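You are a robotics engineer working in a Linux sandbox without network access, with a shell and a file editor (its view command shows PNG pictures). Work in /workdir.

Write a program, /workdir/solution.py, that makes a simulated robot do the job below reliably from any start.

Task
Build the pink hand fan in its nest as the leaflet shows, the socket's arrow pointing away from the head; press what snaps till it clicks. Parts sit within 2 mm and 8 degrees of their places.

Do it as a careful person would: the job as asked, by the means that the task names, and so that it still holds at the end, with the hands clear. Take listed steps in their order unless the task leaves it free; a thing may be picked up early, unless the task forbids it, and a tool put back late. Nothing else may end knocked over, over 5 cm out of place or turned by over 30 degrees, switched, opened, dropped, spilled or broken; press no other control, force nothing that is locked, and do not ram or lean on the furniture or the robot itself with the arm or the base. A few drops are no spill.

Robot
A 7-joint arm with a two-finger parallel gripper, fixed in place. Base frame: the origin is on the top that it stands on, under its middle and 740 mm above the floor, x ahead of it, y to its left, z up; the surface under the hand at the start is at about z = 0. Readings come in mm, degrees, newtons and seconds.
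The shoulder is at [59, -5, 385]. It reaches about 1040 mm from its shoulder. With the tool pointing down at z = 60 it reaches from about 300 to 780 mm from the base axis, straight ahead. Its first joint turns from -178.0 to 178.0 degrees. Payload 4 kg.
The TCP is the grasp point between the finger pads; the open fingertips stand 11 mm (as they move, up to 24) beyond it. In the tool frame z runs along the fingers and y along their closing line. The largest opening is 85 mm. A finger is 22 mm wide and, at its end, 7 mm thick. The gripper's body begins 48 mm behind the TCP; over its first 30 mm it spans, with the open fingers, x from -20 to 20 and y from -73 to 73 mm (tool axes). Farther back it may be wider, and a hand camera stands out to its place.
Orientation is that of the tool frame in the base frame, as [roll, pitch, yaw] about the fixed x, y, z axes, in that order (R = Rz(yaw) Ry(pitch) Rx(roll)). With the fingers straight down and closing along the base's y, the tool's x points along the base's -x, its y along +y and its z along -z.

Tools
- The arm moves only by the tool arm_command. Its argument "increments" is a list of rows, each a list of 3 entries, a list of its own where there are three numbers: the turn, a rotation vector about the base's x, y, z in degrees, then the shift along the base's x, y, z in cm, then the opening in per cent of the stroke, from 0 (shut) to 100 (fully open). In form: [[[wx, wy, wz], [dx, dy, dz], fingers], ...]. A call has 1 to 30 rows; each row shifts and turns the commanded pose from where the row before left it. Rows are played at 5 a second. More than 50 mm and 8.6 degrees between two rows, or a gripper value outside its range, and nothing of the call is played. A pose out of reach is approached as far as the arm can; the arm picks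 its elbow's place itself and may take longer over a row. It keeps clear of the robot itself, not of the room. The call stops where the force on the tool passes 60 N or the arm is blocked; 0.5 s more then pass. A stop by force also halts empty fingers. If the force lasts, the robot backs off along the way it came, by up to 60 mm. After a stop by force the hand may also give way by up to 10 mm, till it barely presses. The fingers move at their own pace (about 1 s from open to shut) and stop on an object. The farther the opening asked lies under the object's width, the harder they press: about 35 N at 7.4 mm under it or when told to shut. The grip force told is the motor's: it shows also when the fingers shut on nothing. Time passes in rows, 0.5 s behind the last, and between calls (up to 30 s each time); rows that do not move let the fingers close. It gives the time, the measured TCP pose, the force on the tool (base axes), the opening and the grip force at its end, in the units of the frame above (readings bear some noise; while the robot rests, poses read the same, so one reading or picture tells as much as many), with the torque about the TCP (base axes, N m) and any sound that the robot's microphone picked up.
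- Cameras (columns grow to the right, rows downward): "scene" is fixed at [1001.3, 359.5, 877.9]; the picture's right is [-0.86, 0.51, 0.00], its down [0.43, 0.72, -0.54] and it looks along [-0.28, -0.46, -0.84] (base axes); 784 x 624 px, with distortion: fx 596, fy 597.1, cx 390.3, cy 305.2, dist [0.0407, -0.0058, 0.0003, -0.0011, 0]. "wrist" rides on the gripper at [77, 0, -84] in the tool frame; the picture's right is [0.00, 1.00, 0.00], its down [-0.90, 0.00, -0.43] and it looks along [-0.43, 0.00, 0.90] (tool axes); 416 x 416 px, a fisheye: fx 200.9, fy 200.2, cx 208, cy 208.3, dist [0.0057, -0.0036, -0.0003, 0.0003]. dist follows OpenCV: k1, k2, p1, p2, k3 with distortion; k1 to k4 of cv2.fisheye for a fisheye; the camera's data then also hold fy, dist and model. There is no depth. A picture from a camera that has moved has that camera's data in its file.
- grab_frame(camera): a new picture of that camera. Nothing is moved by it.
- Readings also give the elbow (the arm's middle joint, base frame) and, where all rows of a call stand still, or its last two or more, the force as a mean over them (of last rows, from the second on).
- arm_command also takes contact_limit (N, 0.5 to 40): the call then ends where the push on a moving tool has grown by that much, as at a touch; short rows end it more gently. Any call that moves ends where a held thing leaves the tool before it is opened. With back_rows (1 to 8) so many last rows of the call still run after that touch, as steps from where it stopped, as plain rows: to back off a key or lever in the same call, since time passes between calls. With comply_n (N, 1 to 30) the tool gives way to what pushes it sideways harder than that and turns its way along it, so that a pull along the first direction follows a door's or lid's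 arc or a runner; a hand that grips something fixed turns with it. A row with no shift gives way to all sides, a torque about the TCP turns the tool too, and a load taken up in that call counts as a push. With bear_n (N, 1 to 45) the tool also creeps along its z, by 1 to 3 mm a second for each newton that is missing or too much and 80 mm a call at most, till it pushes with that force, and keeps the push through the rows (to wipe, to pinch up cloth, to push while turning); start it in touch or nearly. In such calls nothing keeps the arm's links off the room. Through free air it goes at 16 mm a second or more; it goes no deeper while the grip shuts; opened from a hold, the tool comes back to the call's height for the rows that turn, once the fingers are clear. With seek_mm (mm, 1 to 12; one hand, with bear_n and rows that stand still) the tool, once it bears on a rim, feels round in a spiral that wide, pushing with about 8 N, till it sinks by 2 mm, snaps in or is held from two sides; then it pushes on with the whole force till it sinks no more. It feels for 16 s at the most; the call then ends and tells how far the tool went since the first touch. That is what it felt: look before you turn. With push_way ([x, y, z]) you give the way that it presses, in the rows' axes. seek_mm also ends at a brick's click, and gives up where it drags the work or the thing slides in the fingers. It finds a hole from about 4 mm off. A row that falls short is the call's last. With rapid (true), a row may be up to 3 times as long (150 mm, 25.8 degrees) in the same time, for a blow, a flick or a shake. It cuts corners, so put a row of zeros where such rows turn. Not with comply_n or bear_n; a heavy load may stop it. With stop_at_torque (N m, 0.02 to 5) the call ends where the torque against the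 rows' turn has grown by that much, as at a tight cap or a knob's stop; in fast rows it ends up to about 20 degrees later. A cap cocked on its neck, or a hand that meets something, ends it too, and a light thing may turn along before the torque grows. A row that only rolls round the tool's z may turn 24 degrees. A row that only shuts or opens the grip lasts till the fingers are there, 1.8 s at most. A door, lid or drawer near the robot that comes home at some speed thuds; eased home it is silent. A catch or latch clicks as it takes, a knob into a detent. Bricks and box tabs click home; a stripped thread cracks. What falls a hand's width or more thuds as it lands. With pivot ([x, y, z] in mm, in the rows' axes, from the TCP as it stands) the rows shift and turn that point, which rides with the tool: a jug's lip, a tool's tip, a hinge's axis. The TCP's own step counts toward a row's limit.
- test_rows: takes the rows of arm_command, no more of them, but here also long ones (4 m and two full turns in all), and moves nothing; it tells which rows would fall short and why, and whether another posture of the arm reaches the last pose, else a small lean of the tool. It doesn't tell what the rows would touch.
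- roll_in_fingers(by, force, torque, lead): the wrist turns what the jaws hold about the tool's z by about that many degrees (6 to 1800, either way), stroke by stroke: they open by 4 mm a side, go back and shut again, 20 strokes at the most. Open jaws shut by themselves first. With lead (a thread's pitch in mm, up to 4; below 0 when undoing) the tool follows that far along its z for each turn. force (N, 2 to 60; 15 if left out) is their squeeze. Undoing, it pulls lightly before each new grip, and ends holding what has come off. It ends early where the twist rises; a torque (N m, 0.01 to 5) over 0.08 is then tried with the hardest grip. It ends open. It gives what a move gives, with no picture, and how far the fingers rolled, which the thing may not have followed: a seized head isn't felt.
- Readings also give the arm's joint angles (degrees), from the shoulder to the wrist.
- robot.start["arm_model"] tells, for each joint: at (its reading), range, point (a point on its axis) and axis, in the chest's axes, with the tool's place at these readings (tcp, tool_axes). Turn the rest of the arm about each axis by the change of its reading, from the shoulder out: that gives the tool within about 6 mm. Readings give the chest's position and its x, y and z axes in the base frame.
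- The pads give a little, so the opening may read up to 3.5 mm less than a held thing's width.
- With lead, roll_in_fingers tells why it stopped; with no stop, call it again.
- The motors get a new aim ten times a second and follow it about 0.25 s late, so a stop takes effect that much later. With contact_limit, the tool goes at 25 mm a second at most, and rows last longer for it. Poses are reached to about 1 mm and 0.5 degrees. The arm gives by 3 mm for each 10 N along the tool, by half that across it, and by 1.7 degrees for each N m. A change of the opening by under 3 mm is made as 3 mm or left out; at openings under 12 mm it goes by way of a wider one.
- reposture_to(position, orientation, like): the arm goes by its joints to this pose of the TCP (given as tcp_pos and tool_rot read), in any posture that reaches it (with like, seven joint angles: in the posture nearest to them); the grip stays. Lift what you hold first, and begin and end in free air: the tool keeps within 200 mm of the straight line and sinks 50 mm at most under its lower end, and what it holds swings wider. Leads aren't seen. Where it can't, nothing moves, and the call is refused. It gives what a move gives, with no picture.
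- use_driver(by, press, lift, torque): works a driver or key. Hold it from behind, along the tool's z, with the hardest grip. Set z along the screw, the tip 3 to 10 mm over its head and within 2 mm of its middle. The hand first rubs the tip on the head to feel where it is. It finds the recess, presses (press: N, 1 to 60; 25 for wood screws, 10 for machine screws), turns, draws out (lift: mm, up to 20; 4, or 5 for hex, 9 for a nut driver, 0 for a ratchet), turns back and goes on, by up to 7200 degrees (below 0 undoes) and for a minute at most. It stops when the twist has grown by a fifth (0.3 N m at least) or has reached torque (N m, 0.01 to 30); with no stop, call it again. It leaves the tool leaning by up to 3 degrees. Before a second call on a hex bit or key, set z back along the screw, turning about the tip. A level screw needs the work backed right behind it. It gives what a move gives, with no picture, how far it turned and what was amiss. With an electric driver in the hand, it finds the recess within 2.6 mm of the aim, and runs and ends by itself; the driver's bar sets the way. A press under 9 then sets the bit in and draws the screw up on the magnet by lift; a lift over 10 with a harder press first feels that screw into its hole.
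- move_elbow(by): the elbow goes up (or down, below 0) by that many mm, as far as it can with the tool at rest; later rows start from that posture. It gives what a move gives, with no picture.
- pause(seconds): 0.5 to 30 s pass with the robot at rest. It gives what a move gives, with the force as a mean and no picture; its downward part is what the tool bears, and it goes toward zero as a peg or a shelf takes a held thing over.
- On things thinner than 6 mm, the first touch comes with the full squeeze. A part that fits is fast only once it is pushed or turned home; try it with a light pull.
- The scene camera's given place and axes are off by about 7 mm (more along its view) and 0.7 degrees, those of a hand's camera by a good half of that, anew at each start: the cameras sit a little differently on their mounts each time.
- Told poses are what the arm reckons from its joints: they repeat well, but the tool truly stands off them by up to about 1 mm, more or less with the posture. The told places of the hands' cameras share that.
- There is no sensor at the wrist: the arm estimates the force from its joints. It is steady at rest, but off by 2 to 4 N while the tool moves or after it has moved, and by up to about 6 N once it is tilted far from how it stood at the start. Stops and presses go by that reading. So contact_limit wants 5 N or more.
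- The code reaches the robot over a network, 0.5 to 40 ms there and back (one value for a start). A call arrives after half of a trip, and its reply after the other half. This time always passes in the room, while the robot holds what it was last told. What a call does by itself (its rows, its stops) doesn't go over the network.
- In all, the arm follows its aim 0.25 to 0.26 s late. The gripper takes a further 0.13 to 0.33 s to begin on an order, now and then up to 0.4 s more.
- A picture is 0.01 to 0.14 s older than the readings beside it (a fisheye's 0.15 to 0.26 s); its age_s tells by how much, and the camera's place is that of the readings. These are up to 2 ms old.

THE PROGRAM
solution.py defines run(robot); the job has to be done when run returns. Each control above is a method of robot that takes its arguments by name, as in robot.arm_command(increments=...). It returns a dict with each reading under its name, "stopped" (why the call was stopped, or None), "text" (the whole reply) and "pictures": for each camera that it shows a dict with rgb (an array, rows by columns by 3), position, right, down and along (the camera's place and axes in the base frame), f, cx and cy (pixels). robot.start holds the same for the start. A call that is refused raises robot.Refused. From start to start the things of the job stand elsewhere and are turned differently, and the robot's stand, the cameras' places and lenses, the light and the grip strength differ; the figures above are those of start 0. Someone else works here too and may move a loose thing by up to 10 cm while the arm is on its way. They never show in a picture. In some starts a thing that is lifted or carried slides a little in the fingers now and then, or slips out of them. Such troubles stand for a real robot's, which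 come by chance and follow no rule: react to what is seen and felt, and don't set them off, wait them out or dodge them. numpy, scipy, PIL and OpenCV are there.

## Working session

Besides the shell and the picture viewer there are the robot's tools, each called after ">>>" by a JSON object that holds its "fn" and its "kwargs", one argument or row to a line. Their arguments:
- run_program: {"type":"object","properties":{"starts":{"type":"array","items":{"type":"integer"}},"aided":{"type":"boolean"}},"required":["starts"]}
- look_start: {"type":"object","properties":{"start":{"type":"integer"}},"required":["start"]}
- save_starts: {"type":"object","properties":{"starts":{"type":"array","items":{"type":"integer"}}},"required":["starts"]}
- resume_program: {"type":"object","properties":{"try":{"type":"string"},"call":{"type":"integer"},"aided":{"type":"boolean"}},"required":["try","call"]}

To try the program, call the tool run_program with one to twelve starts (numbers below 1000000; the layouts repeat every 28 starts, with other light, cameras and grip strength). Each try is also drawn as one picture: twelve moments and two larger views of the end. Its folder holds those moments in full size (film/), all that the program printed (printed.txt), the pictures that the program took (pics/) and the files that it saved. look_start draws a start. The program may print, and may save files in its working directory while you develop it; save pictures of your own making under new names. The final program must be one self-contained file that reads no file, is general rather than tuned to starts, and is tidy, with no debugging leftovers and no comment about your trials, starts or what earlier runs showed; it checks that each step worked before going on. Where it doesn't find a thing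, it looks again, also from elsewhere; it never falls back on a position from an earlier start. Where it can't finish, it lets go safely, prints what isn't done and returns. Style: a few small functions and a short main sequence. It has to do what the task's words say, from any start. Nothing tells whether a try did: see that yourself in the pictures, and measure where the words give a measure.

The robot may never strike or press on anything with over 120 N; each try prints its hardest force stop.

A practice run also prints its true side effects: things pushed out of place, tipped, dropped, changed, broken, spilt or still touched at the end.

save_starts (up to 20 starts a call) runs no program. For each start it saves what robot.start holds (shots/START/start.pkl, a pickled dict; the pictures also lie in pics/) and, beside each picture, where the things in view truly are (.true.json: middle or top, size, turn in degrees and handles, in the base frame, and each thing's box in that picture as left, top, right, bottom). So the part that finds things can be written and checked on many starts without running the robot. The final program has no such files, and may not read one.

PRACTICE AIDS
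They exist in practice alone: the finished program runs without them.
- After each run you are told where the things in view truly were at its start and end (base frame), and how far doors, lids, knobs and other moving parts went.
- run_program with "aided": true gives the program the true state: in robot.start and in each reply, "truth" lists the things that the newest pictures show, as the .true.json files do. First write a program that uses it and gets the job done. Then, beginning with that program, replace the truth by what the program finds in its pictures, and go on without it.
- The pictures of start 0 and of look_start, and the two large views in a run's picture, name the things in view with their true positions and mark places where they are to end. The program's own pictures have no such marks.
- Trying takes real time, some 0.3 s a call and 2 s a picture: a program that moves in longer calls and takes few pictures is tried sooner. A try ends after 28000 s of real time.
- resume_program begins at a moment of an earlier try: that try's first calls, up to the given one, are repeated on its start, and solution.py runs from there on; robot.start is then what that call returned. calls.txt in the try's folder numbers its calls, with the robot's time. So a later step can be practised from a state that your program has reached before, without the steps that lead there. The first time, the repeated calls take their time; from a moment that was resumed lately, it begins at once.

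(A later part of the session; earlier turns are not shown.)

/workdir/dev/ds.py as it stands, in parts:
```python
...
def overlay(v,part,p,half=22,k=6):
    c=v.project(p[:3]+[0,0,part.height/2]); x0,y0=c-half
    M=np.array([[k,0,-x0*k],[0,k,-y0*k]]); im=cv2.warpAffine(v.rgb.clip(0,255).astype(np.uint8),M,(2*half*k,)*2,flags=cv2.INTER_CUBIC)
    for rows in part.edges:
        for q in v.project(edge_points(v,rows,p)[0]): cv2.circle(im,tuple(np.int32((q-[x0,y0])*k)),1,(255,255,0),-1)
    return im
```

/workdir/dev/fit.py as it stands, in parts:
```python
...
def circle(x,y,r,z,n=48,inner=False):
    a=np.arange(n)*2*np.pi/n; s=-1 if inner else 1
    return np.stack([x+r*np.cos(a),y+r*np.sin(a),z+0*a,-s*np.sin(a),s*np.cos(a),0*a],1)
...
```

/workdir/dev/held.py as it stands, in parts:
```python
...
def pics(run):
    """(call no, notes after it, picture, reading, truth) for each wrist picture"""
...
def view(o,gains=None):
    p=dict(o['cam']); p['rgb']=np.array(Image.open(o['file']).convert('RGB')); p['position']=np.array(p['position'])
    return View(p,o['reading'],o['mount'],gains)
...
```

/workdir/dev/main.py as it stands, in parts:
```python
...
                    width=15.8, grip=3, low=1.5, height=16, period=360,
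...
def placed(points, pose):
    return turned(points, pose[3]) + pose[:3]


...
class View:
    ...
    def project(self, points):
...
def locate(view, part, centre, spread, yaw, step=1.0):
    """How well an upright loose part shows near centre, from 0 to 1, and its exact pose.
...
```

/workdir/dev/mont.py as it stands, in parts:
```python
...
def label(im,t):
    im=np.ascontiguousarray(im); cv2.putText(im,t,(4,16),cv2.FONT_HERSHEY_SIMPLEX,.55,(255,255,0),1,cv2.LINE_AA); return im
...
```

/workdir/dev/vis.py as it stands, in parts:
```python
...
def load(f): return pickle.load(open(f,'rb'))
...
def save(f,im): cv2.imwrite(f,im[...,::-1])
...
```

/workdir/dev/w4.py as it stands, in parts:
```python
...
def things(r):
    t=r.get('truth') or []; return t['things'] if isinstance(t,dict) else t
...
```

```bash
cd /workdir; for s in 17 4 9; do echo == $s; grep -v "candidate\|calibrated\|nest" runs/032_start$s/log.txt | cut -c1-110; done
```

```text
== 17
  21 fit motor 0.92 [762.0 196.9 4.00 89.84]
  24 grasp motor [-0.22 0.13 0.46] 16.00 [-1.70 -1.20 1.00]
  29 fit motor 0.30 [655.1 -127.7 0.00 89.84]
  31 fit motor 0.41 [677.9 -131.4 3.00 -90.15]
  33 fit motor 0.00 [727.3 182.1 0.00 0.00]
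  35 fit motor 0.16 [655.6 -318.1 4.00 89.84]
  43 fit motor 0.65 [655.2 -124.0 0.00 51.37]
  45 free place [99.71 100.3 0.00] 52.33
  47 odd grasp motor [0.58 0.11 3.75] 28.10
  50 fit motor 0.15 [655.1 -318.7 4.00 51.37]
  58 fit motor 0.70 [655.6 -123.2 3.00 50.53]
  60 free place [99.71 100.3 0.00] 52.34
  63 STOP stopped in row 2: the held thing left the tool; the commanded pose is now the measured one
  63 grasp motor [3.46 -0.42 8.85] 0.00 [-1.00 -0.20 1.50]
  63 odd grasp motor [3.46 -0.42 8.85] 0.00
cpu 9
== 4
  25 fit motor 0.91 [134.1 -215.7 4.00 179.8]
  28 grasp motor [-0.92 0.91 0.41] 16.10 [0.30 1.30 0.00]
  35 fit motor 0.42 [529.9 -118.8 0.00 179.8]
  37 fit motor 0.82 [533.2 -118.1 0.00 8.07]
  39 fit motor 0.87 [533.2 -118.3 0.00 8.08]
  41 free place [46.45 -105.8 0.00] 58.00
  44 grasp motor [0.13 0.08 0.45] 15.60 [0.90 0.60 0.80]
  46 carried motor None 15.60
  51 fit motor 0.89 [467.2 -128.5 0.00 181.4]
  53 fit motor 0.18 [170.8 -251.2 4.00 8.08]
  55 fit motor 0.12 [667.0 -210.7 4.00 8.08]
  57 fit motor 0.14 [378.1 -273.4 0.00 8.08]
  67 fit motor 0.83 [467.1 -128.5 0.00 -1.64]
  70 free place [-25.55 -106.1 0.00] 58.00
  73 grasp motor [0.06 0.69 0.05] 15.60 [1.80 0.20 -0.30]
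  75 carried motor None 15.60
  80 fit motor 0.89 [538.2 -128.5 0.00 -3.15]
  83 grasp motor [-0.11 0.19 -0.06] 16.10 [1.00 1.50 -0.60]
  85 carried motor None 16.10
  90 fit motor 0.94 [538.8 -130.4 0.00 -1.64]
  93 grasp motor [0.47 -0.02 0.35] 15.60 [0.40 0.20 -0.10]
  95 REACH
  98 fit motor 0.21 [363.9 -173.0 0.00 -1.64]
 100 fit motor 0.84 [362.2 -172.8 0.00 -61.68]
 102 fit motor 0.77 [362.4 -174.1 3.00 -60.71]
 104 free place [0.45 -106.0 0.00] 58.00
 107 grasp motor [1.09 1.21 -0.15] 15.60 [-0.50 1.10 -1.50]
 109 carried motor None 15.60
 114 fit motor 0.86 [511.7 -127.5 0.00 -1.98]
 117 grasp motor [-0.41 -0.19 -0.26] 15.60 [2.20 0.70 0.60]
 119 carried motor None 15.60
 124 fit motor 0.90 [511.2 -130.5 0.00 -60.71]
 126 fit motor 0.16 [665.1 -211.3 4.00 -60.71]
 128 fit motor 0.16 [377.3 -273.9 0.00 -60.71]
 136 fit motor 0.89 [511.1 -130.6 0.00 -60.71]
 139 grasp motor [0.33 0.15 -0.25] 16.10 [1.70 0.40 0.30]
 144 fit motor 0.23 [530.2 -328.7 3.00 -60.71]
 146 fit motor 0.92 [530.1 -327.7 3.00 -184.4]
 148 fit motor 0.85 [530.3 -328.1 3.00 -184.6]
 150 free place [0.45 -106.0 0.00] 58.00
 153 grasp motor [0.26 0.47 -0.25] 15.60 [0.20 -0.20 -0.70]
 155 carried motor None 15.60
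 160 fit motor 0.89 [514.6 -129.5 0.00 -360.4]
 163 grasp motor [-0.82 0.23 -0.46] 15.60 [-0.30 -0.10 0.00]
 165 carried motor None 15.60
 171 fit motor 0.91 [511.1 -128.8 0.00 -184.6]
cpu 10
== 9
  21 fit motor 0.91 [367.7 729.5 4.00 134.9]
  24 grasp motor [0.49 0.57 0.35] 16.10 [1.10 0.90 -1.20]
  29 fit motor 0.35 [481.0 569.1 0.00 134.9]
  31 fit motor 0.88 [480.2 569.0 0.00 290.3]
  33 fit motor 0.87 [480.8 569.8 0.00 295.6]
  35 free place [-6.92 -100.4 0.00] 52.38
  39 grasp motor [1.43 -0.24 -0.25] 15.60 [-1.10 0.00 1.30]
  41 carried motor None 15.60
  46 fit motor 0.82 [555.2 458.2 0.00 131.0]
  47 REACH
  48 REACH
  48 odd grasp motor [-6.23 -2.75 60.14] 27.60
  51 fit motor 0.00 [332.2 700.2 0.00 0.00]
  53 fit motor 0.21 [571.7 257.0 4.00 295.6]
  55 fit motor 0.15 [410.7 511.3 0.00 295.6]
  64 fit motor 0.81 [555.3 457.9 0.00 133.2]
  66 free place [63.79 -100.3 0.00] 51.99
  69 grasp motor [-0.99 0.58 0.45] 15.60 [2.00 0.80 1.20]
  71 carried motor None 15.60
  76 fit motor 0.82 [504.3 505.9 0.00 135.9]
  79 grasp motor [0.47 -0.15 -0.16] 15.60 [0.20 1.80 0.10]
  81 carried motor None 15.60
  86 fit motor 0.93 [504.9 505.9 0.00 133.2]
  89 grasp motor [0.85 0.20 0.05] 15.60 [1.70 1.50 1.00]
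  94 fit motor 0.22 [332.5 410.1 3.00 133.2]
  96 fit motor 0.83 [331.6 410.7 0.00 -31.12]
  98 fit motor 0.88 [331.8 411.2 0.00 -29.49]
 100 free place [-1.26 -100.4 0.00] 51.99
 103 grasp motor [-0.19 0.20 0.55] 15.60 [-0.20 -0.20 0.50]
 105 carried motor None 15.60
 110 fit motor 0.80 [551.6 460.8 0.00 135.6]
 111 REACH
 112 REACH
 112 odd grasp motor [-4.14 1.65 61.54] 28.30
 115 fit motor 0.17 [572.3 257.7 4.00 -29.49]
 117 fit motor 0.29 [550.3 462.1 0.00 -29.49]
 119 fit motor 0.12 [410.6 510.9 0.00 -29.49]
 127 fit motor 0.83 [551.4 460.4 0.00 137.2]
 129 free place [-35.62 179.6 0.00] 57.59
 132 grasp motor [-0.71 0.18 0.35] 15.60 [2.00 0.80 0.00]
 134 carried motor None 15.60
 139 fit motor 0.89 [376.9 239.4 0.00 315.5]
 142 grasp motor [0.21 -0.98 -0.26] 15.60 [5.10 0.90 0.80]
 144 carried motor None 15.60
 148 STOP stopped in row 15: the arm was blocked (upper arm on something outside); the commanded pose is now t
 148 odd the hand was stopped on its way: stopped in row 15: the arm was blocked (upper arm on something outsi
 150 fit motor 0.59 [378.4 236.6 0.00 97.19]
 152 free place [-1.26 -100.4 0.00] 51.99
 155 grasp motor [0.25 0.00 0.25] 16.10 [0.30 0.30 1.30]
 157 carried motor None 16.10
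 162 fit motor 0.49 [551.4 459.6 0.00 87.95]
cpu 10
```

```bash
cd /workdir; python - <<'E'
import pickle
for run,a,b in (('032_start9',76,88),('032_start9',138,150),('032_start4',114,124)):
  print(run)
  for l in pickle.load(open(f'runs/{run}/log.pkl','rb')):
    if l[0]=='arm_command' and a<=l[1]<=b:
        r=l[3]; print(l[1],r['tcp_pos'],r['tool_rot'][1:],r['joint angles'],r['elbow'],(r['stopped'] or '')[:50])
E
```

```text
032_start9
77 [494.2, 515.8, 46.0] [35.0, 135.8] [63.7, 85.4, -2.5, 26.9, 35.8, 82.3, 61.9] [249.7, 374.1, 419.0] 
78 [495.0, 515.1, 27.2] [34.9, 135.8] [63.7, 87.5, -2.4, 25.6, 35.7, 81.5, 61.7] [251.1, 373.8, 404.1] 
79 [495.0, 515.2, 27.3] [34.9, 135.8] [63.7, 87.4, -2.4, 25.6, 35.7, 81.5, 61.6] [251.1, 373.8, 404.1] 
80 [494.8, 515.6, 80.6] [34.9, 135.8] [63.6, 81.7, -2.5, 29.1, 35.5, 83.5, 62.8] [250.1, 371.0, 446.1] 
81 [519.5, 492.4, 79.9] [-54.8, 134.9] [19.2, 94.7, -48.2, 22.0, -2.5, 85.5, 110.3] [459.0, 131.1, 354.9] 
82 [519.0, 491.5, 26.6] [-54.8, 135.0] [22.7, 101.8, -47.7, 11.1, -2.7, 89.3, 113.3] [444.0, 152.0, 303.3] stopped in row 16: the force on the tool changed b
83 [519.0, 491.5, 26.6] [-54.8, 135.0] [22.7, 101.8, -47.7, 11.1, -2.7, 89.3, 113.3] [444.0, 152.0, 303.3] 
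84 [519.1, 491.6, 57.0] [-54.9, 134.8] [21.5, 98.4, -47.6, 15.1, -2.9, 89.1, 111.5] [450.9, 145.9, 328.0] 
85 [558.7, 450.0, 90.3] [-0.4, 133.4] [34.9, 69.9, -20.3, 48.2, 20.8, 64.5, 82.0] [387.0, 220.9, 532.1] 
87 [504.4, 506.4, 58.8] [0.0, 133.2] [42.2, 72.9, -19.3, 46.9, 20.8, 62.8, 75.2] [361.0, 266.0, 510.0] 
88 [505.8, 506.1, 38.4] [0.0, 133.2] [42.3, 74.8, -19.0, 46.5, 21.0, 61.3, 75.2] [363.9, 269.0, 497.0] 
032_start9
138 [391.5, 223.8, 90.2] [0.1, 134.9] [3.3, 54.6, -46.6, 115.1, 64.5, 41.0, 42.6] [399.9, 12.1, 633.0] 
140 [385.7, 228.3, 45.9] [35.0, -44.6] [-4.9, 64.4, -27.5, 100.8, -6.4, 38.5, -51.2] [436.0, -38.1, 569.0] 
141 [386.7, 228.9, 27.1] [34.9, -44.6] [-4.4, 66.8, -26.9, 99.8, -6.1, 37.1, -50.4] [444.0, -35.9, 552.9] 
142 [386.8, 228.9, 27.2] [34.9, -44.6] [-4.5, 66.8, -26.9, 99.9, -6.1, 37.0, -50.4] [444.0, -35.9, 552.9] 
143 [386.1, 228.3, 80.3] [34.9, -44.6] [-5.8, 60.2, -29.2, 101.8, -6.3, 41.3, -53.2] [421.2, -43.0, 596.1] 
144 [363.1, 251.1, 80.0] [-54.9, -45.4] [102.5, 74.2, 43.9, 104.1, 5.6, 41.2, -124.9] [-21.0, 398.0, 494.9] 
145 [363.1, 251.0, 27.2] [-55.0, -45.4] [101.5, 81.0, 41.5, 100.4, 3.1, 39.4, -127.1] [-15.9, 409.1, 447.2] stopped in row 16: the force on the tool changed b
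146 [363.1, 251.0, 27.1] [-55.0, -45.4] [101.5, 81.0, 41.5, 100.4, 3.1, 39.4, -127.1] [-15.9, 409.1, 447.2] 
147 [363.1, 251.3, 57.5] [-54.9, -45.4] [102.1, 77.2, 43.0, 102.7, 4.1, 40.3, -125.5] [-19.9, 403.9, 474.2] 
148 [392.3, 223.6, 88.5] [-31.3, 34.7] [-8.0, 78.9, -65.5, 143.9, -45.2, -76.9, 68.1] [467.1, -66.0, 471.2] stopped in row 15: the arm was blocked (upper arm 
149 [391.3, 223.0, 90.0] [0.0, 134.9] [33.9, 43.0, 0.0, 115.9, 0.1, 21.3, 101.0] [301.0, 155.2, 692.8] 
032_start4
115 [525.2, -127.3, 46.2] [35.4, -1.7] [-31.2, 91.5, -70.2, 50.1, -113.5, -107.4, 160.6] [415.1, -226.1, 380.0] 
116 [524.8, -128.5, 27.1] [35.4, -1.7] [-30.9, 93.1, -69.5, 49.1, -112.7, -106.1, 161.3] [416.0, -223.9, 368.0] 
117 [524.9, -128.2, 27.2] [35.0, -1.7] [-31.1, 93.0, -69.6, 49.8, -112.6, -105.7, 160.9] [414.9, -224.9, 369.0] 
118 [525.3, -128.2, 80.1] [35.0, -1.8] [-31.9, 88.4, -71.0, 51.9, -115.3, -109.1, 159.5] [412.1, -231.0, 403.0] 
119 [493.1, -129.6, 80.1] [-55.0, -0.2] [-86.2, 110.3, -65.0, 141.6, -7.7, -66.7, 109.7] [77.0, -396.2, 244.0] 
120 [492.4, -129.7, 25.8] [-55.0, -0.3] [-87.0, 111.7, -53.7, 136.1, 4.6, -61.2, 103.0] [73.2, -393.2, 233.9] stopped in row 16: the force on the tool changed b
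121 [492.4, -129.7, 25.8] [-55.0, -0.3] [-87.0, 111.7, -53.7, 136.1, 4.6, -61.2, 103.0] [73.2, -393.2, 233.9] 
122 [493.0, -129.6, 56.1] [-55.0, -0.3] [-85.0, 107.7, -57.0, 139.3, 0.4, -63.7, 101.6] [87.2, -402.1, 262.1] 
123 [475.2, -62.5, 89.8] [0.2, -60.7] [-50.8, 93.8, -94.4, 110.7, -88.0, -95.1, 59.6] [315.9, -333.0, 363.0] 
```

View /workdir/runs/032_start9/film.png

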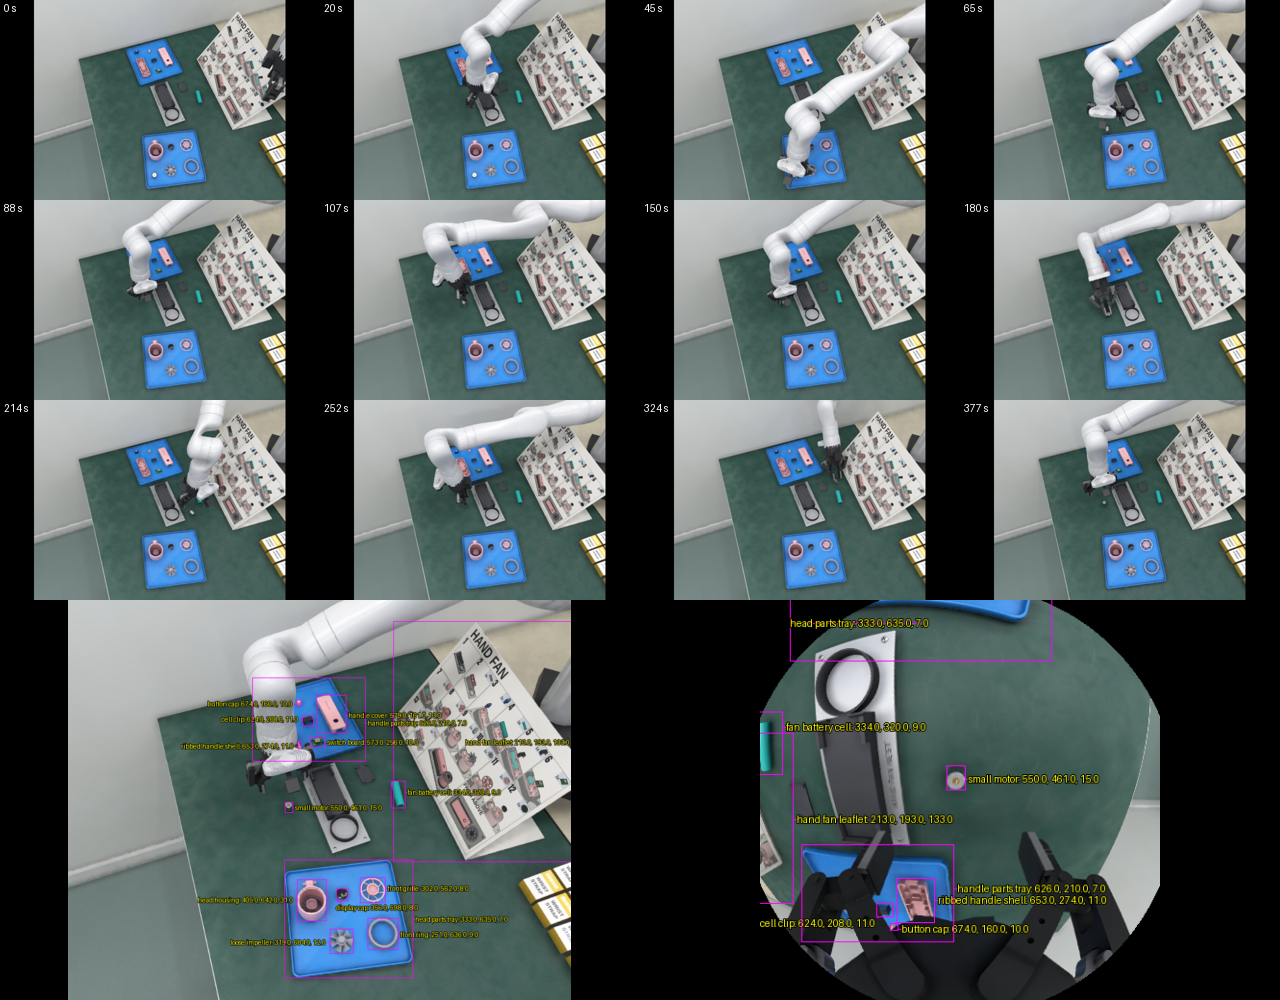

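```bash
cd /workdir; cat > dev/w7.py <<'E'
exec(open('dev/ds.py').read())
ims=[]
for pat in sys.argv[1:]:
  for run in sorted(glob.glob(f'runs/{pat}*')):
    P=pics(run); g=view(P[0]).gains
    for o in P:
        t=things(o).get('small motor')
        if t and t['tilt']>45 and np.linalg.norm(np.array(t['centre'][:2])-o['cam']['position'][:2])<45 and o['cam']['position'][2]<200:
            v=view(o,g); c=np.array(t['centre']); q,p=locate(v,TIPPED_MOTOR,c+[5,-7,0],35,0)
            if p is None: continue
            im=overlay(v,TIPPED_MOTOR,p,22,4); cc=v.project(p[:3]+[0,0,8])-22
            for m in v.project(placed(TIPPED_MOTOR.marks,p)): cv2.circle(im,tuple(np.int32((m-cc)*4)),1,(255,0,0),-1)
            ims.append(label(im,f"{run[-2:]}:{o['n']} {q:.2f}"))
save('v/a.png',mgrid(ims[:32],8))
E
python dev/w7.py 032; python - <<'E'
import pickle,glob,numpy as np
for d in sorted(glob.glob('runs/03[01]*')+glob.glob('runs/02[01]_start[49]')):
    R=[l[3] for l in pickle.load(open(d+'/log.pkl','rb')) if l[0]=='arm_command'][4:]
    J=np.array([r['joint angles'] for r in R]); E=np.array([r['elbow'] for r in R])
    print(d[5:],'elbow z min',E[:,2].min(),'j3',J[:,2].min(),J[:,2].max(),'j5',J[:,4].min(),J[:,4].max(),'j6',J[:,5].min(),'j7',J[:,6].min(),J[:,6].max())
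E
```

```text
020_start4 elbow z min 433.9 j3 -61.8 22.5 j5 -24.3 67.9 j6 3.2 j7 -161.5 120.2
020_start9 elbow z min 428.9 j3 -20.9 15.1 j5 -19.6 23.8 j6 16.2 j7 22.5 124.9
021_start4 elbow z min 433.0 j3 -62.6 31.9 j5 -35.9 68.4 j6 -15.3 j7 -161.1 120.0
030_start17 elbow z min 408.2 j3 -19.2 29.7 j5 -24.2 18.8 j6 34.5 j7 1.3 144.9
030_start18 elbow z min 412.1 j3 -8.1 30.1 j5 -31.9 9.2 j6 30.4 j7 -23.1 145.1
030_start19 elbow z min 436.0 j3 -10.3 26.2 j5 -31.0 11.9 j6 27.1 j7 6.2 132.2
030_start20 elbow z min 422.9 j3 -18.7 25.2 j5 -30.4 20.9 j6 26.1 j7 -41.3 133.3
030_start21 elbow z min 437.0 j3 -11.5 21.6 j5 -26.2 13.5 j6 28.7 j7 2.2 134.5
030_start22 elbow z min 461.9 j3 -12.3 24.5 j5 -26.7 13.7 j6 22.3 j7 -27.6 133.9
030_start23 elbow z min 429.1 j3 -17.3 25.5 j5 -30.2 20.9 j6 23.1 j7 -24.0 132.0
030_start24 elbow z min 439.0 j3 -22.6 16.4 j5 -21.6 25.8 j6 16.3 j7 -14.7 129.1
030_start25 elbow z min 423.9 j3 -9.6 18.6 j5 -22.5 10.4 j6 27.2 j7 53.0 140.6
030_start26 elbow z min 430.8 j3 -16.6 21.6 j5 -25.9 18.9 j6 22.3 j7 2.1 139.7
030_start27 elbow z min 474.0 j3 -17.8 16.3 j5 -21.6 21.6 j6 24.7 j7 10.9 133.4
031_start15 elbow z min 423.0 j3 -14.8 22.8 j5 -27.1 17.0 j6 22.8 j7 7.4 139.6
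031_start17 elbow z min 401.9 j3 -18.4 28.3 j5 -24.2 18.0 j6 33.9 j7 4.1 145.0
031_start25 elbow z min 418.9 j3 -11.2 21.5 j5 -24.9 12.3 j6 20.6 j7 0.8 140.9
031_start5 elbow z min 437.0 j3 -8.1 29.0 j5 -31.1 8.5 j6 20.9 j7 2.2 141.3
```

View /workdir/v/a.png

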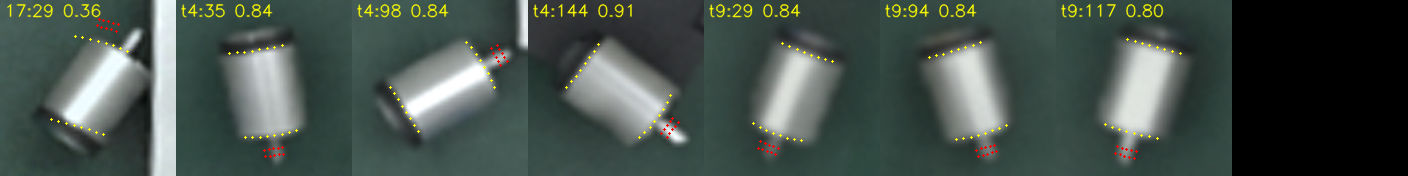

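```bash
cd /workdir && wc -l dev/main.py && cat dev/main.py | sed -n 1,460p
```

```text
892 dev/main.py
"""Builds the hand fan in its nest, in the order of the leaflet.

Lengths are in mm, angles in degrees. A part's own frame has its origin under its middle, x towards
the fan's head and z up; the nest's frame is that of the seated handle shell, at table height.
A pose of a thing is [x, y, z, yaw]. A pose of the hand is [x, y, z, yaw, lean], taken at the TCP:
yaw is the side on which the camera rides, and a positive lean lowers the camera.
"""
from dataclasses import dataclass
from itertools import product

import cv2
import numpy as np
from scipy.optimize import least_squares
from scipy.spatial.transform import Rotation as Rot

SHOULDER = np.array([60.0, 0.0, 385.0])
WRIST_TO_TCP = 309.5
WRIST_RANGE = (252.0, 724.0)   # distances from shoulder to wrist at which the arm works well
STROKE = 85.0
CAMERA_AHEAD = 77.0            # from the TCP along the tool's x
TRAY_FLOOR = 4.0
HIGH_Z = 370.0                 # TCP height at which the hand passes over the leaflet
LOOK_Z = 90.0                  # TCP height at which open fingertips clear the whole fan
LOOSE_TOP = 38.0               # height of the nest's cradle and of the loose parts, but for the housing
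HEAD_X = 96.5                  # from the middle of the shell to the axis of the head


class Failed(Exception):
    """A step did not work."""


class Missed(Failed):
    """The hand does not hold the part."""


# ---------------------------------------------------------------- shapes and parts

def disc(r, x=0.0):
    a = np.linspace(0, 2 * np.pi, 48, endpoint=False)
    return np.stack([x + r * np.cos(a), r * np.sin(a)], 1)


def box(length, width, x=0.0, y=0.0, r=0.0):
    a = np.radians(np.linspace(0, 90, 7) + 90 * np.arange(4)[:, None])
    corners = np.array([[1, 1], [-1, 1], [-1, -1], [1, -1]]) * [length / 2 - r, width / 2 - r]
    return (corners[:, None] + r * np.stack([np.cos(a), np.sin(a)], -1)).reshape(-1, 2) + [x, y]


def edge(shape, top, foot=None, hole=False, where=None):
    """Points on a wall's outline as rows of x, y, normal x, normal y, top z and foot z."""
    ring = np.vstack([shape, shape[:1]])
    run = np.r_[0, np.cumsum(np.linalg.norm(np.diff(ring, axis=0), axis=1))]
    n = int(np.clip(run[-1] / 1.5, 32, 160))

    def at(s):
        return np.stack([np.interp(s, run, c) for c in ring.T], 1)

    s = (np.arange(n) + 0.5) * run[-1] / n
    along = at(s + 0.6) - at(s - 0.6)
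    size = np.linalg.norm(along, axis=1)
    normal = along[:, ::-1] / size[:, None] * ([-1, 1] if hole else [1, -1])
    rows = np.column_stack([at(s), normal, np.full(n, top), np.full(n, top if foot is None else foot)])
    return rows[(size > 1.17) & (True if where is None else where(*at(s).T))]


def roller_edge(length, r, where=None):
    """The outline of a cylinder that lies along x."""
    rows = edge(box(length, 2 * r), r, where=where)
    rows[:, 4:] += np.sqrt(np.maximum(r * r - rows[:, 1:2] ** 2, 0))
    return rows


@dataclass(eq=False)
class Part:
    name: str
    patches: list           # how it looks from above: (outline, height, colours), the first being its body
    edges: list             # outlines for the fine fit
    width: float = 0.0      # between the fingers
    grip: float = 0.0       # height of the fingertips when it is held for fitting
    low: float = 0.0        # the lowest that the fingertips may go beside it
    seat: tuple = ()        # x and z of its origin in the nest
    height: float = 0.0
    period: int = 0         # it looks the same after this turn; 0 if it is round
    marks: tuple = ()       # bright points that show which way it faces
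    around: str = 'tray navy table'
    snaps: bool = False
    firm: bool = False      # it sits firmly enough in the fingers to be pushed home with them
    slide: float = 0.0      # the way that it sinks by itself, where the fingers can't follow
    spare: float = 4.0      # how far the fingers may open at its seat
    lean: int = 0           # the most that the hand may lean while fitting it
    turns: tuple = (0,)     # the yaws of the hand against the part with which it may be fitted
    askew: int = 15         # the most that the fingers may stand askew when they only fetch it
    ledge: bool = False     # the fingertips are set down on it, at the height of the grip
    feel: tuple = ()        # the gap and the height at which the fingertips rest on it, unless shut on its top
    setback: float = 0.0    # how far behind it the hand stands to look at it
    fallen: tuple = ()      # its shapes when it has tipped over, with x towards the end that has to rise
    foot: float = 0.0       # of such a shape: from its origin to the end on which it will stand


HANDLE = box(120, 40, r=6)
ROUND = dict(turns=range(-90, 91, 5), askew=90, setback=CAMERA_AHEAD)
NEST = Part('nest', [(box(220, 90, 31.5), 12, 'grey'), (box(130, 54), 12, 'black')],
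            [edge(box(220.3, 90.6, 31.5), 8, where=lambda x, y: x > -55),
             edge(disc(28.6, HEAD_X), 19.5, 8, hole=True),
             edge(box(200, 53.6), 25, 8, where=lambda x, y: abs(x) < 33)], period=360)
SHELL = Part('handle shell', [(HANDLE, 13, 'pink')],
             [edge(HANDLE, 13, where=lambda x, y: abs(y) > 10)],
             width=40, grip=3, low=1.5, feel=(31, 13), seat=(0, 25), height=13, period=360, lean=20,
             marks=[(x, s * y, 12) for x, y in ((-36, 14.5), (9, 16.5)) for s in (-1, 1)])
BLOCK = Part('socket block', [(box(8, 20), 19, 'navy'), (box(6, 9), 19, None)], 
             [edge(box(8, 20), 19, 1.5), edge(np.array([[2.9, -4.3], [2.9, 4.3], [-3.6, 0]]), 19)],
             width=20, grip=13.5, low=3, seat=(-53.3, 26.5), height=19, period=360, around='tray table',
             marks=[(2.3, -2.5, 19), (2.3, 2.5, 19)])
CELL = Part('battery cell', [(box(65, 18), 9, 'teal')], [roller_edge(65, 9)],
            width=17.7, grip=4.5, low=4, seat=(-13.5, 26.3), height=18, period=180, slide=7.8, setback=45,
            around='tray navy table black')
CLIP = Part('cell clip', [(box(14, 24), 15, 'black')], [edge(box(14, 24), 14.5, 12)],
            width=24, grip=8.5, low=3, seat=(-13.6, 32.5), height=15, period=180, snaps=True, firm=True)
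BOARD = Part('switch board', [(box(23, 31), 1.6, 'green table brass'), (box(13, 13), 8, 'grey brass')],
             [edge(box(23, 31), 1.2, -0.5), edge(box(12, 12), 6.8)],
             width=12, grip=3.6, low=3, seat=(34.2, 34.3), height=11, period=180, feel=(16, 4.2))
BUTTON = Part('button cap', [(disc(6), 9.5, 'pink')], [edge(disc(5.5), 9.5, -0.5)],
              width=11.7, grip=4, low=2, seat=(34.2, 41.5), height=11, snaps=True, firm=True,
              turns=range(-90, 91, 5), askew=90)
HOUSING = Part('head housing', [(disc(27.9), 54, 'pink'), (disc(17), 54, None)],
               [edge(disc(24), 50, hole=True), edge(disc(10.6), 28),
                edge(box(40, 15.2, -30), 37.5, where=lambda x, y: abs(x + 37) < 3)],
               width=55, grip=41, low=39.5, feel=(46, 54), seat=(HEAD_X, 8), height=54, lean=12,
               turns=(-90, 90), askew=90, setback=CAMERA_AHEAD,
               marks=[(x, y, 37.5) for x in (-44, -41, -38) for y in np.arange(-8, 8.5)])
TIPPED_MOTOR = Part('motor', [(box(19, 16), 9, 'grey')], [roller_edge(18, 7.8, lambda x, y: abs(y) < 6)],
                    width=15.8, grip=3, low=1.5, height=16, period=360,
                    marks=list(product((13.5, 15), range(-2, 3), [8])),
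                    around='tray navy table black', askew=30, setback=20, foot=12.7)
MOTOR = Part('motor', [(disc(7.7), 22, 'grey'), (disc(3), 22, None)], [edge(disc(7.5), 22)],
             width=15.8, grip=14.5, low=8, seat=(HEAD_X, 25.7), height=29, slide=5.3, spare=1.7,
             fallen=(TIPPED_MOTOR,), **ROUND)
IMPELLER = Part('impeller', [(disc(21), 9, 'grey'), (disc(9), 9, 'grey')], [edge(disc(6.1), 17)],
                width=13.5, grip=8.5, low=9.5, ledge=True, seat=(HEAD_X, 40), height=17, snaps=True, firm=True, **ROUND)
GRILLE = Part('front grille', [(disc(26), 4, 'pink grey'), (disc(22), 4, 'tray navy table grey'), (disc(12.4), 8, 'pink')],
              [edge(disc(25.4), 4, 0), edge(disc(12.4), 8)],
              width=24.2, grip=4, low=4.5, ledge=True, feel=(16, 8), seat=(HEAD_X, 58), height=8, **ROUND)
CAP = Part('display cap', [(disc(12), 7, 'black')], [edge(disc(12), 7, 4)],
           width=23.8, grip=3.5, low=2, seat=(HEAD_X, 61), height=8, snaps=True, **ROUND)
RING = Part('front ring', [(disc(29.5), 9, 'grey'), (disc(23), 9, 'tray navy table')],
            [edge(disc(28.1), 10)],
            width=56.8, grip=6.5, low=6.5, feel=(46, 10), seat=(HEAD_X, 58.5), height=10, snaps=True, **ROUND)
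COVER = Part('handle cover', [(HANDLE, 16, 'pink')], [edge(box(116, 38.7, 1, r=6), 16, where=lambda x, y: x < 50), edge(disc(6.5, 34.2), 16, hole=True)],
             width=40, grip=8, low=6.5, seat=(-0.9, 33), height=18, period=360, lean=12, snaps=True, firm=True,
             marks=[(-34.2, 0, 18)])
STEPS = [SHELL, BLOCK, CELL, CLIP, BOARD, BUTTON, HOUSING, MOTOR, IMPELLER, GRILLE, CAP, RING, COVER]

TABLE = np.array([60.0, 85.0, 77.0])
COLOURS = {
    'table': [TABLE, (40, 60, 55), (80, 108, 98)],
    'tray': [(48, 114, 182), (75, 135, 205), (105, 155, 220), (28, 85, 140)],
    'pink': [(245, 190, 192), (200, 150, 153), (120, 85, 87), (128, 100, 118), (60, 38, 41), (225, 205, 208)],
    'navy': [(42, 72, 128), (20, 43, 90), (62, 90, 150)],
    'teal': [(45, 160, 152), (25, 125, 118)],
    'green': [(55, 110, 65), (34, 78, 47)],
    'black': [(64, 66, 69), (36, 37, 39)],
    'grey': [(145, 149, 157), (102, 109, 123), (122, 128, 126), (215, 220, 222)],
    'brass': [(215, 180, 70), (150, 130, 80)],
}


def wrap(angle, period=360):
    return (angle + period / 2) % period - period / 2


def turned(points, yaw):
    """Points turned about the z axis."""
    points = np.array(points, float)
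    c, s = np.cos(np.radians(yaw)), np.sin(np.radians(yaw))
    points[..., :2] = points[..., :2] @ [[c, s], [-s, c]]
    return points


def placed(points, pose):
    return turned(points, pose[3]) + pose[:3]


def apart(a, b):
    """The distance as seen from above."""
    return np.linalg.norm(np.asarray(a)[..., :2] - np.asarray(b)[..., :2], axis=-1)


def radius(part):
    return np.linalg.norm(part.patches[0][0], axis=1).max()


def hand_rotation(yaw, lean):
    return Rot.from_euler('xyz', [180, lean, yaw], degrees=True)


def tip_length(gap):
    """How far the fingertips stand beyond the TCP."""
    return np.interp(gap, [12.5, 26, 42.2, 53, 64.4, 75, 85], [23.8, 23.6, 21.9, 20.1, 17.5, 14.5, 10.8])


# ---------------------------------------------------------------- seeing

def colour_features(rgb):
    r, g, b = np.log(np.moveaxis(np.asarray(rgb, np.float32), -1, 0) + 12)
    return np.stack([r - g, 1.3 * (b - g), 0.45 * g], -1)


PALETTE = colour_features([c for shades in COLOURS.values() for c in shades])
PALETTE_NAMES = np.array([name for name, shades in COLOURS.items() for _ in shades])


def white_balance(rgb):
    """Gains that bring the green table top to its known colour."""
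    pixels = cv2.blur(rgb, (3, 3)).reshape(-1, 3).astype(float)
    r, g, b = pixels.T
    return TABLE / np.median(pixels[(g > 1.15 * r) & (g < 2 * r) & (g > 0.98 * b) & (g < 1.5 * b) & (g > 25)], 0)


class View:
    """A picture, the camera that took it and, for the wrist camera, the hand that is in its way."""

    def __init__(self, picture, reading=None, mount=np.zeros(6), gains=None):
        self.picture, self.reading = picture, reading
        self.gains = white_balance(picture['rgb']) if gains is None else gains
        self.rgb = (picture['rgb'] * self.gains).astype(np.float32)
        self.given = Rot.from_matrix(np.array([picture[k] for k in ('right', 'down', 'along')], float).T)
        self.remount(mount)

    def remount(self, mount):
        """Corrects the camera's place by a turn and a shift in its own axes."""
        self.origin = self.picture['position'] + self.given.apply(mount[3:])
        self.axes = (self.given * Rot.from_rotvec(mount[:3], degrees=True)).as_matrix()

    def project(self, points):
        x, y, z = np.moveaxis((points - self.origin) @ self.axes, -1, 0)
        p, k = self.picture, self.picture['dist']
        if p['model'] == 'fisheye':
            r = np.hypot(x, y) + 1e-9
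            t = np.arctan2(r, z)
            scale = t * np.polyval([*k[3::-1], 1], t * t) / r
        else:
            z = np.maximum(z, 0.7 * np.hypot(x, y))
            scale = np.polyval([k[1], k[0], 1], (x * x + y * y) / z ** 2) / z
        return np.stack([p['cx'] + p['f'] * x * scale, p['cy'] + p['fy'] * y * scale], -1)

    def shows(self, points):
        """Which points are in the picture and not behind the fingers."""
        h, w = self.rgb.shape[:2]
        off = self.project(points) - [w / 2, h / 2]
        if self.reading is None:
            return np.all(abs(off) < [w / 2 - 2, h / 2 - 2], -1)
        seen = np.linalg.norm(off, axis=-1) < w / 2 - 4
        tool = Rot.from_euler('xyz', self.reading['tool_rot'], degrees=True).as_matrix()
        eye, ray = (self.origin - self.reading['tcp_pos']) @ tool, (points - self.origin) @ tool
        gap = self.reading['finger_gap']
        for face in (11, -11):
            share = (face - eye[0]) / np.minimum(ray[..., 0], -1e-6)
            _, y, z = np.moveaxis(eye + np.minimum(share, 1)[..., None] * ray, -1, 0)
            seen &= (share > 1) | (z > tip_length(gap) + 3) | ((abs(y) < gap / 2 - 2) & (z > -30))
        return seen

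    def sample(self, pixels):
        pixels = pixels.astype(np.float32)
        return cv2.remap(self.rgb, pixels[..., 0], pixels[..., 1], cv2.INTER_CUBIC).clip(0)

    def colours(self, points):
        """The names of the colours at a grid of points."""
        features = colour_features(self.sample(self.project(points)))
        nearest = np.argmax(features @ PALETTE.T - 0.5 * (PALETTE ** 2).sum(1), -1)
        return np.where(self.shows(points), PALETTE_NAMES[nearest], '')


def grid(centre, z, half, step):
    a = np.arange(-int(half / step), int(half / step) + 1) * step
    return np.stack(np.broadcast_arrays(centre[0] + a, centre[1] + a[:, None], z), -1)


def stencil(part, yaw, slant, half, step):
    """Masks of a part from above, each with the colours that belong there.

    What lies 1 mm under the top of its body is seen shifted by slant.
    """
    top = part.patches[0][1]

    def fill(shape, heights, grow):
        points = np.vstack([turned(shape, yaw) + (top - z) * slant for z in heights])
        mask = np.zeros((2 * half + 1,) * 2, np.uint8)
        cv2.fillConvexPoly(mask, cv2.convexHull(np.int32((points / step + half) * 16)), 1, shift=4)
        kernel = cv2.getStructuringElement(cv2.MORPH_ELLIPSE, (2 * abs(grow) + 1,) * 2)
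        return (cv2.dilate if grow > 0 else cv2.erode)(mask, kernel) > 0

    body = part.patches[0][0]
    masks = [(fill(body, (0, top), 4) & ~fill(body, (0, top), 1), part.around)]
    for shape, z, colours in part.patches:
        masks = [(mask & ~fill(shape, [z], 0), names) for mask, names in masks] + [(fill(shape, [z], -1), colours)]
    return [(np.float32(mask / max(mask.sum(), 1)), colours) for mask, colours in masks if colours]


def match(view, part, centre, spread, step=1.0):
    """The likeliest pose of an upright part within radius of centre, and its score from 0 to 1."""
    top = part.patches[0][1]
    slant = (view.origin[:2] - centre[:2]) / view.origin[2]
    half = int((radius(part) + top * np.linalg.norm(slant)) / step) + 6
    points = grid(centre, TRAY_FLOOR + top, spread + half * step, step)
    names = view.colours(points)
    maps = {colours: np.float32(np.isin(names, colours.split())) for _, colours in stencil(part, 0, slant, half, step)}
    best = 0.0, None
    for yaw in range(0, max(part.period, 1), 6 if half * step > 45 else 10):
        score = cv2.blur(np.prod([cv2.matchTemplate(maps[colours], mask, cv2.TM_CCORR)
                                  for mask, colours in stencil(part, yaw, slant, half, step)], 0), (3, 3))
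        i, j = np.unravel_index(score.argmax(), score.shape)
        if score[i, j] > best[0]:
            best = score[i, j], np.array([*points[i + half, j + half, :2], 0, yaw])
    return best


def floor_height(view, part, pose):
    """The height of what a part lies on: a tray, the cell's dark rest or the table."""
    body, top, _ = part.patches[0]
    rim = edge(body, top)
    names = view.colours(placed(np.column_stack([rim[:, :2] + 5 * rim[:, 2:4], rim[:, 4]]), pose)[None])
    return TRAY_FLOOR if np.isin(names, ['tray', 'navy']).mean() > 0.4 else 3.0 if (names == 'black').mean() > 0.2 else 0.0


def edge_points(view, rows, pose):
    """The outline as this view sees it: a wall that faces the camera ends at its foot."""
    points = placed(rows[:, [0, 1, 4]], pose)
    normals = turned(rows[:, 2:4], pose[3])
    facing = ((view.origin - points)[:, :2] * normals).sum(1) > 0
    points[facing, 2] = pose[2] + rows[facing, 5]
    return points, np.column_stack([normals, 0 * facing])


def measure_edge(view, rows, pose, reach):
    """Finds an outline within reach pixels: its points in the part's frame, the pixels and their normals."""
    points, normals = edge_points(view, rows, pose)
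    seen = view.shows(points) & view.shows(points + 2 * normals)
    if seen.sum() < 3:
        return np.zeros((0, 3)), np.zeros((0, 2)), np.zeros((0, 2))
    points, normals = points[seen], normals[seen]
    pixels = view.project(points)
    along = view.project(points + 0.1 * turned(normals, 90)) - pixels
    along /= np.linalg.norm(along, axis=1, keepdims=True)
    across = turned(along, 90)
    offsets = np.arange(-reach - 1.5, reach + 1.6, 0.25)
    lines = pixels[:, None] + offsets[:, None] * across[:, None]
    profiles = sum(view.sample(lines + k * along[:, None]) ** 1.5 for k in (-1, 0, 1))
    contrast = np.median(profiles[:, offsets < -1].mean(1) - profiles[:, offsets > 1].mean(1), 0)
    slope = (profiles[:, :-6] - profiles[:, 6:]) @ contrast
    offsets = offsets[3:-3]
    i = np.argmax((slope * np.exp(-0.5 * (offsets / (reach + 1)) ** 2))[:, 1:-1], 1) + 1
    before, peak, after = (slope[np.arange(len(i)), i + k] for k in (-1, 0, 1))
    shift = offsets[i] + 0.25 * np.clip(0.5 * (before - after) / np.minimum(before - 2 * peak + after, -1e-6), -2, 2)
    good = (peak > 0.2 * np.median(abs(peak))) & (abs(shift) < reach + 0.3)
    own = turned(points - pose[:3], -pose[3])
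    return own[good], (pixels + shift[:, None] * across)[good], across[good]


def refine(views, part, pose, free=(0, 1, 3), mount=None, reaches=(5, 3, 2, 1.5)):
    """Fits a part's edges in the views, and the camera's mount too if one is given.

    Returns the pose, the mount and the share of the edges that was found where it belongs.
    """
    pose, free = np.array(pose, float), list(free)
    extra = 0 if mount is None else 6

    def unpack(d):
        moved = pose.copy()
        moved[free] += d[:len(free)]
        if extra:
            for view in views:
                view.remount(mount + d[-6:])
        return moved

    def misfit(d):
        moved = unpack(d)
        return np.concatenate([((view.project(placed(own, moved)) - pixels) * across).sum(1) - d[len(free)]
                               for view, (own, pixels, across) in found] + [0.05 * d[:len(free) + 1]]
                              + ([(mount + d[-6:]) * [1, 1, 1, .1, .1, .1]] if extra else []))

    for reach in reaches:
        found = [(view, measure_edge(view, rows, pose, reach)) for view in views for rows in part.edges]
        fit = least_squares(misfit, np.zeros(len(free) + 1 + extra), loss='cauchy', f_scale=reach / 5)
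        pose = unpack(fit.x)
        mount = mount + fit.x[-6:] if extra else None
    count = sum(len(own) for _, (own, _, _) in found)
    shown = sum(view.shows(edge_points(view, rows, pose)[0]).sum() for view in views for rows in part.edges)
    return pose, mount, (abs(fit.fun[:count]) < 0.7).sum() / max(shown, 10)


def heading(view, part, pose):
    """The yaw at which the part's marks lie on the reddest places."""
    yaws = pose[3] + (np.array([0, 180]) if part.period else np.arange(-180, 180, 0.5))
    points = np.array([placed(part.marks, [*pose[:3], yaw]) for yaw in yaws])
    return yaws[np.argmax(view.sample(view.project(points))[..., 0].mean(1))]


def has_hole(view, pose):
    """Tells the cover from the shell, which has the same outline."""
    red = view.sample(view.project(placed([[[34, 0, 15], [-34, 0, 15]]], pose)))[0, :, 0]
    return red.min() < 0.45 * red.max()


def locate(view, part, centre, spread, yaw, step=1.0):
    """How well an upright loose part shows near centre, from 0 to 1, and its exact pose.

    Of the yaws at which the part looks the same, it takes the one nearest yaw.
    """
    score, pose = match(view, part, centre, spread, step)
    if score < 0.4:
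        return 0.0, pose
    pose[2:] = floor_height(view, part, pose), pose[3] if part.period else yaw
    for reaches in ((5 if part.period else 3, 3, 2), (2, 1.5)):
        pose[3] = heading(view, part, pose) if part.marks else pose[3]
        pose, _, share = refine([view], part, pose, (0, 1, 3) if part.period else (0, 1), reaches=reaches)
    pose[3] = yaw + wrap(pose[3] - yaw, part.period or 360)
    if part in (SHELL, COVER) and has_hole(view, pose) != (part is COVER):
        return 0.0, pose
    return score * share, pose


def candidates(views, shapes, need):
    """Shapes and their poses in overview pictures, the likeliest first."""
    found = [(*locate(view, shape, view.origin[:2] + offset, 62, 0, 1.25), shape)
             for view, shape, offset in product(views, shapes, product((-120, 0, 120), repeat=2))]
    best = []
    for quality, pose, shape in sorted(found, key=lambda f: -f[0]):
        if quality > need and not any(kind is shape and apart(pose, other) < 15 for kind, other in best):
            note('candidate', shape.name, quality, pose)
            best.append((shape, pose))
    return best[:2 + len(shapes)]


def find_trays(view):
    """The middles of the blue trays."""
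    points = grid((400, 0), TRAY_FLOOR, 750, 4)
    blue = cv2.morphologyEx(np.uint8(view.colours(points) == 'tray'), cv2.MORPH_OPEN, np.ones((3, 3)))
    blobs = cv2.findContours(blue, cv2.RETR_EXTERNAL, cv2.CHAIN_APPROX_SIMPLE)[0]
    boxes = [cv2.minAreaRect(blob) for blob in blobs if 20000 < 16 * cv2.contourArea(blob) < 80000]
    return [points[0, 0, :2] + 4 * np.array(middle) for middle, size, _ in boxes if 4 * max(size) < 310]


# ---------------------------------------------------------------- moving

def bearing(point):
    return np.degrees(np.arctan2(point[1] - SHOULDER[1], point[0] - SHOULDER[0]))


def reachable(pose, margin=0):
    wrist = pose[:3] - hand_rotation(*pose[3:]).apply([0, 0, WRIST_TO_TCP])
    return WRIST_RANGE[0] + margin < np.linalg.norm(wrist - SHOULDER) < WRIST_RANGE[1] - margin


def within_reach(pose, margin=0):
    """The nearest hand pose on the same bearing that the arm reaches."""
    pose = np.array(pose, float)
    step = turned([-5 if np.linalg.norm(pose[:2]) > 500 else 5, 0], bearing(pose))
    for _ in range(60):
        if not reachable(pose, margin):
            pose[:2] += step
```

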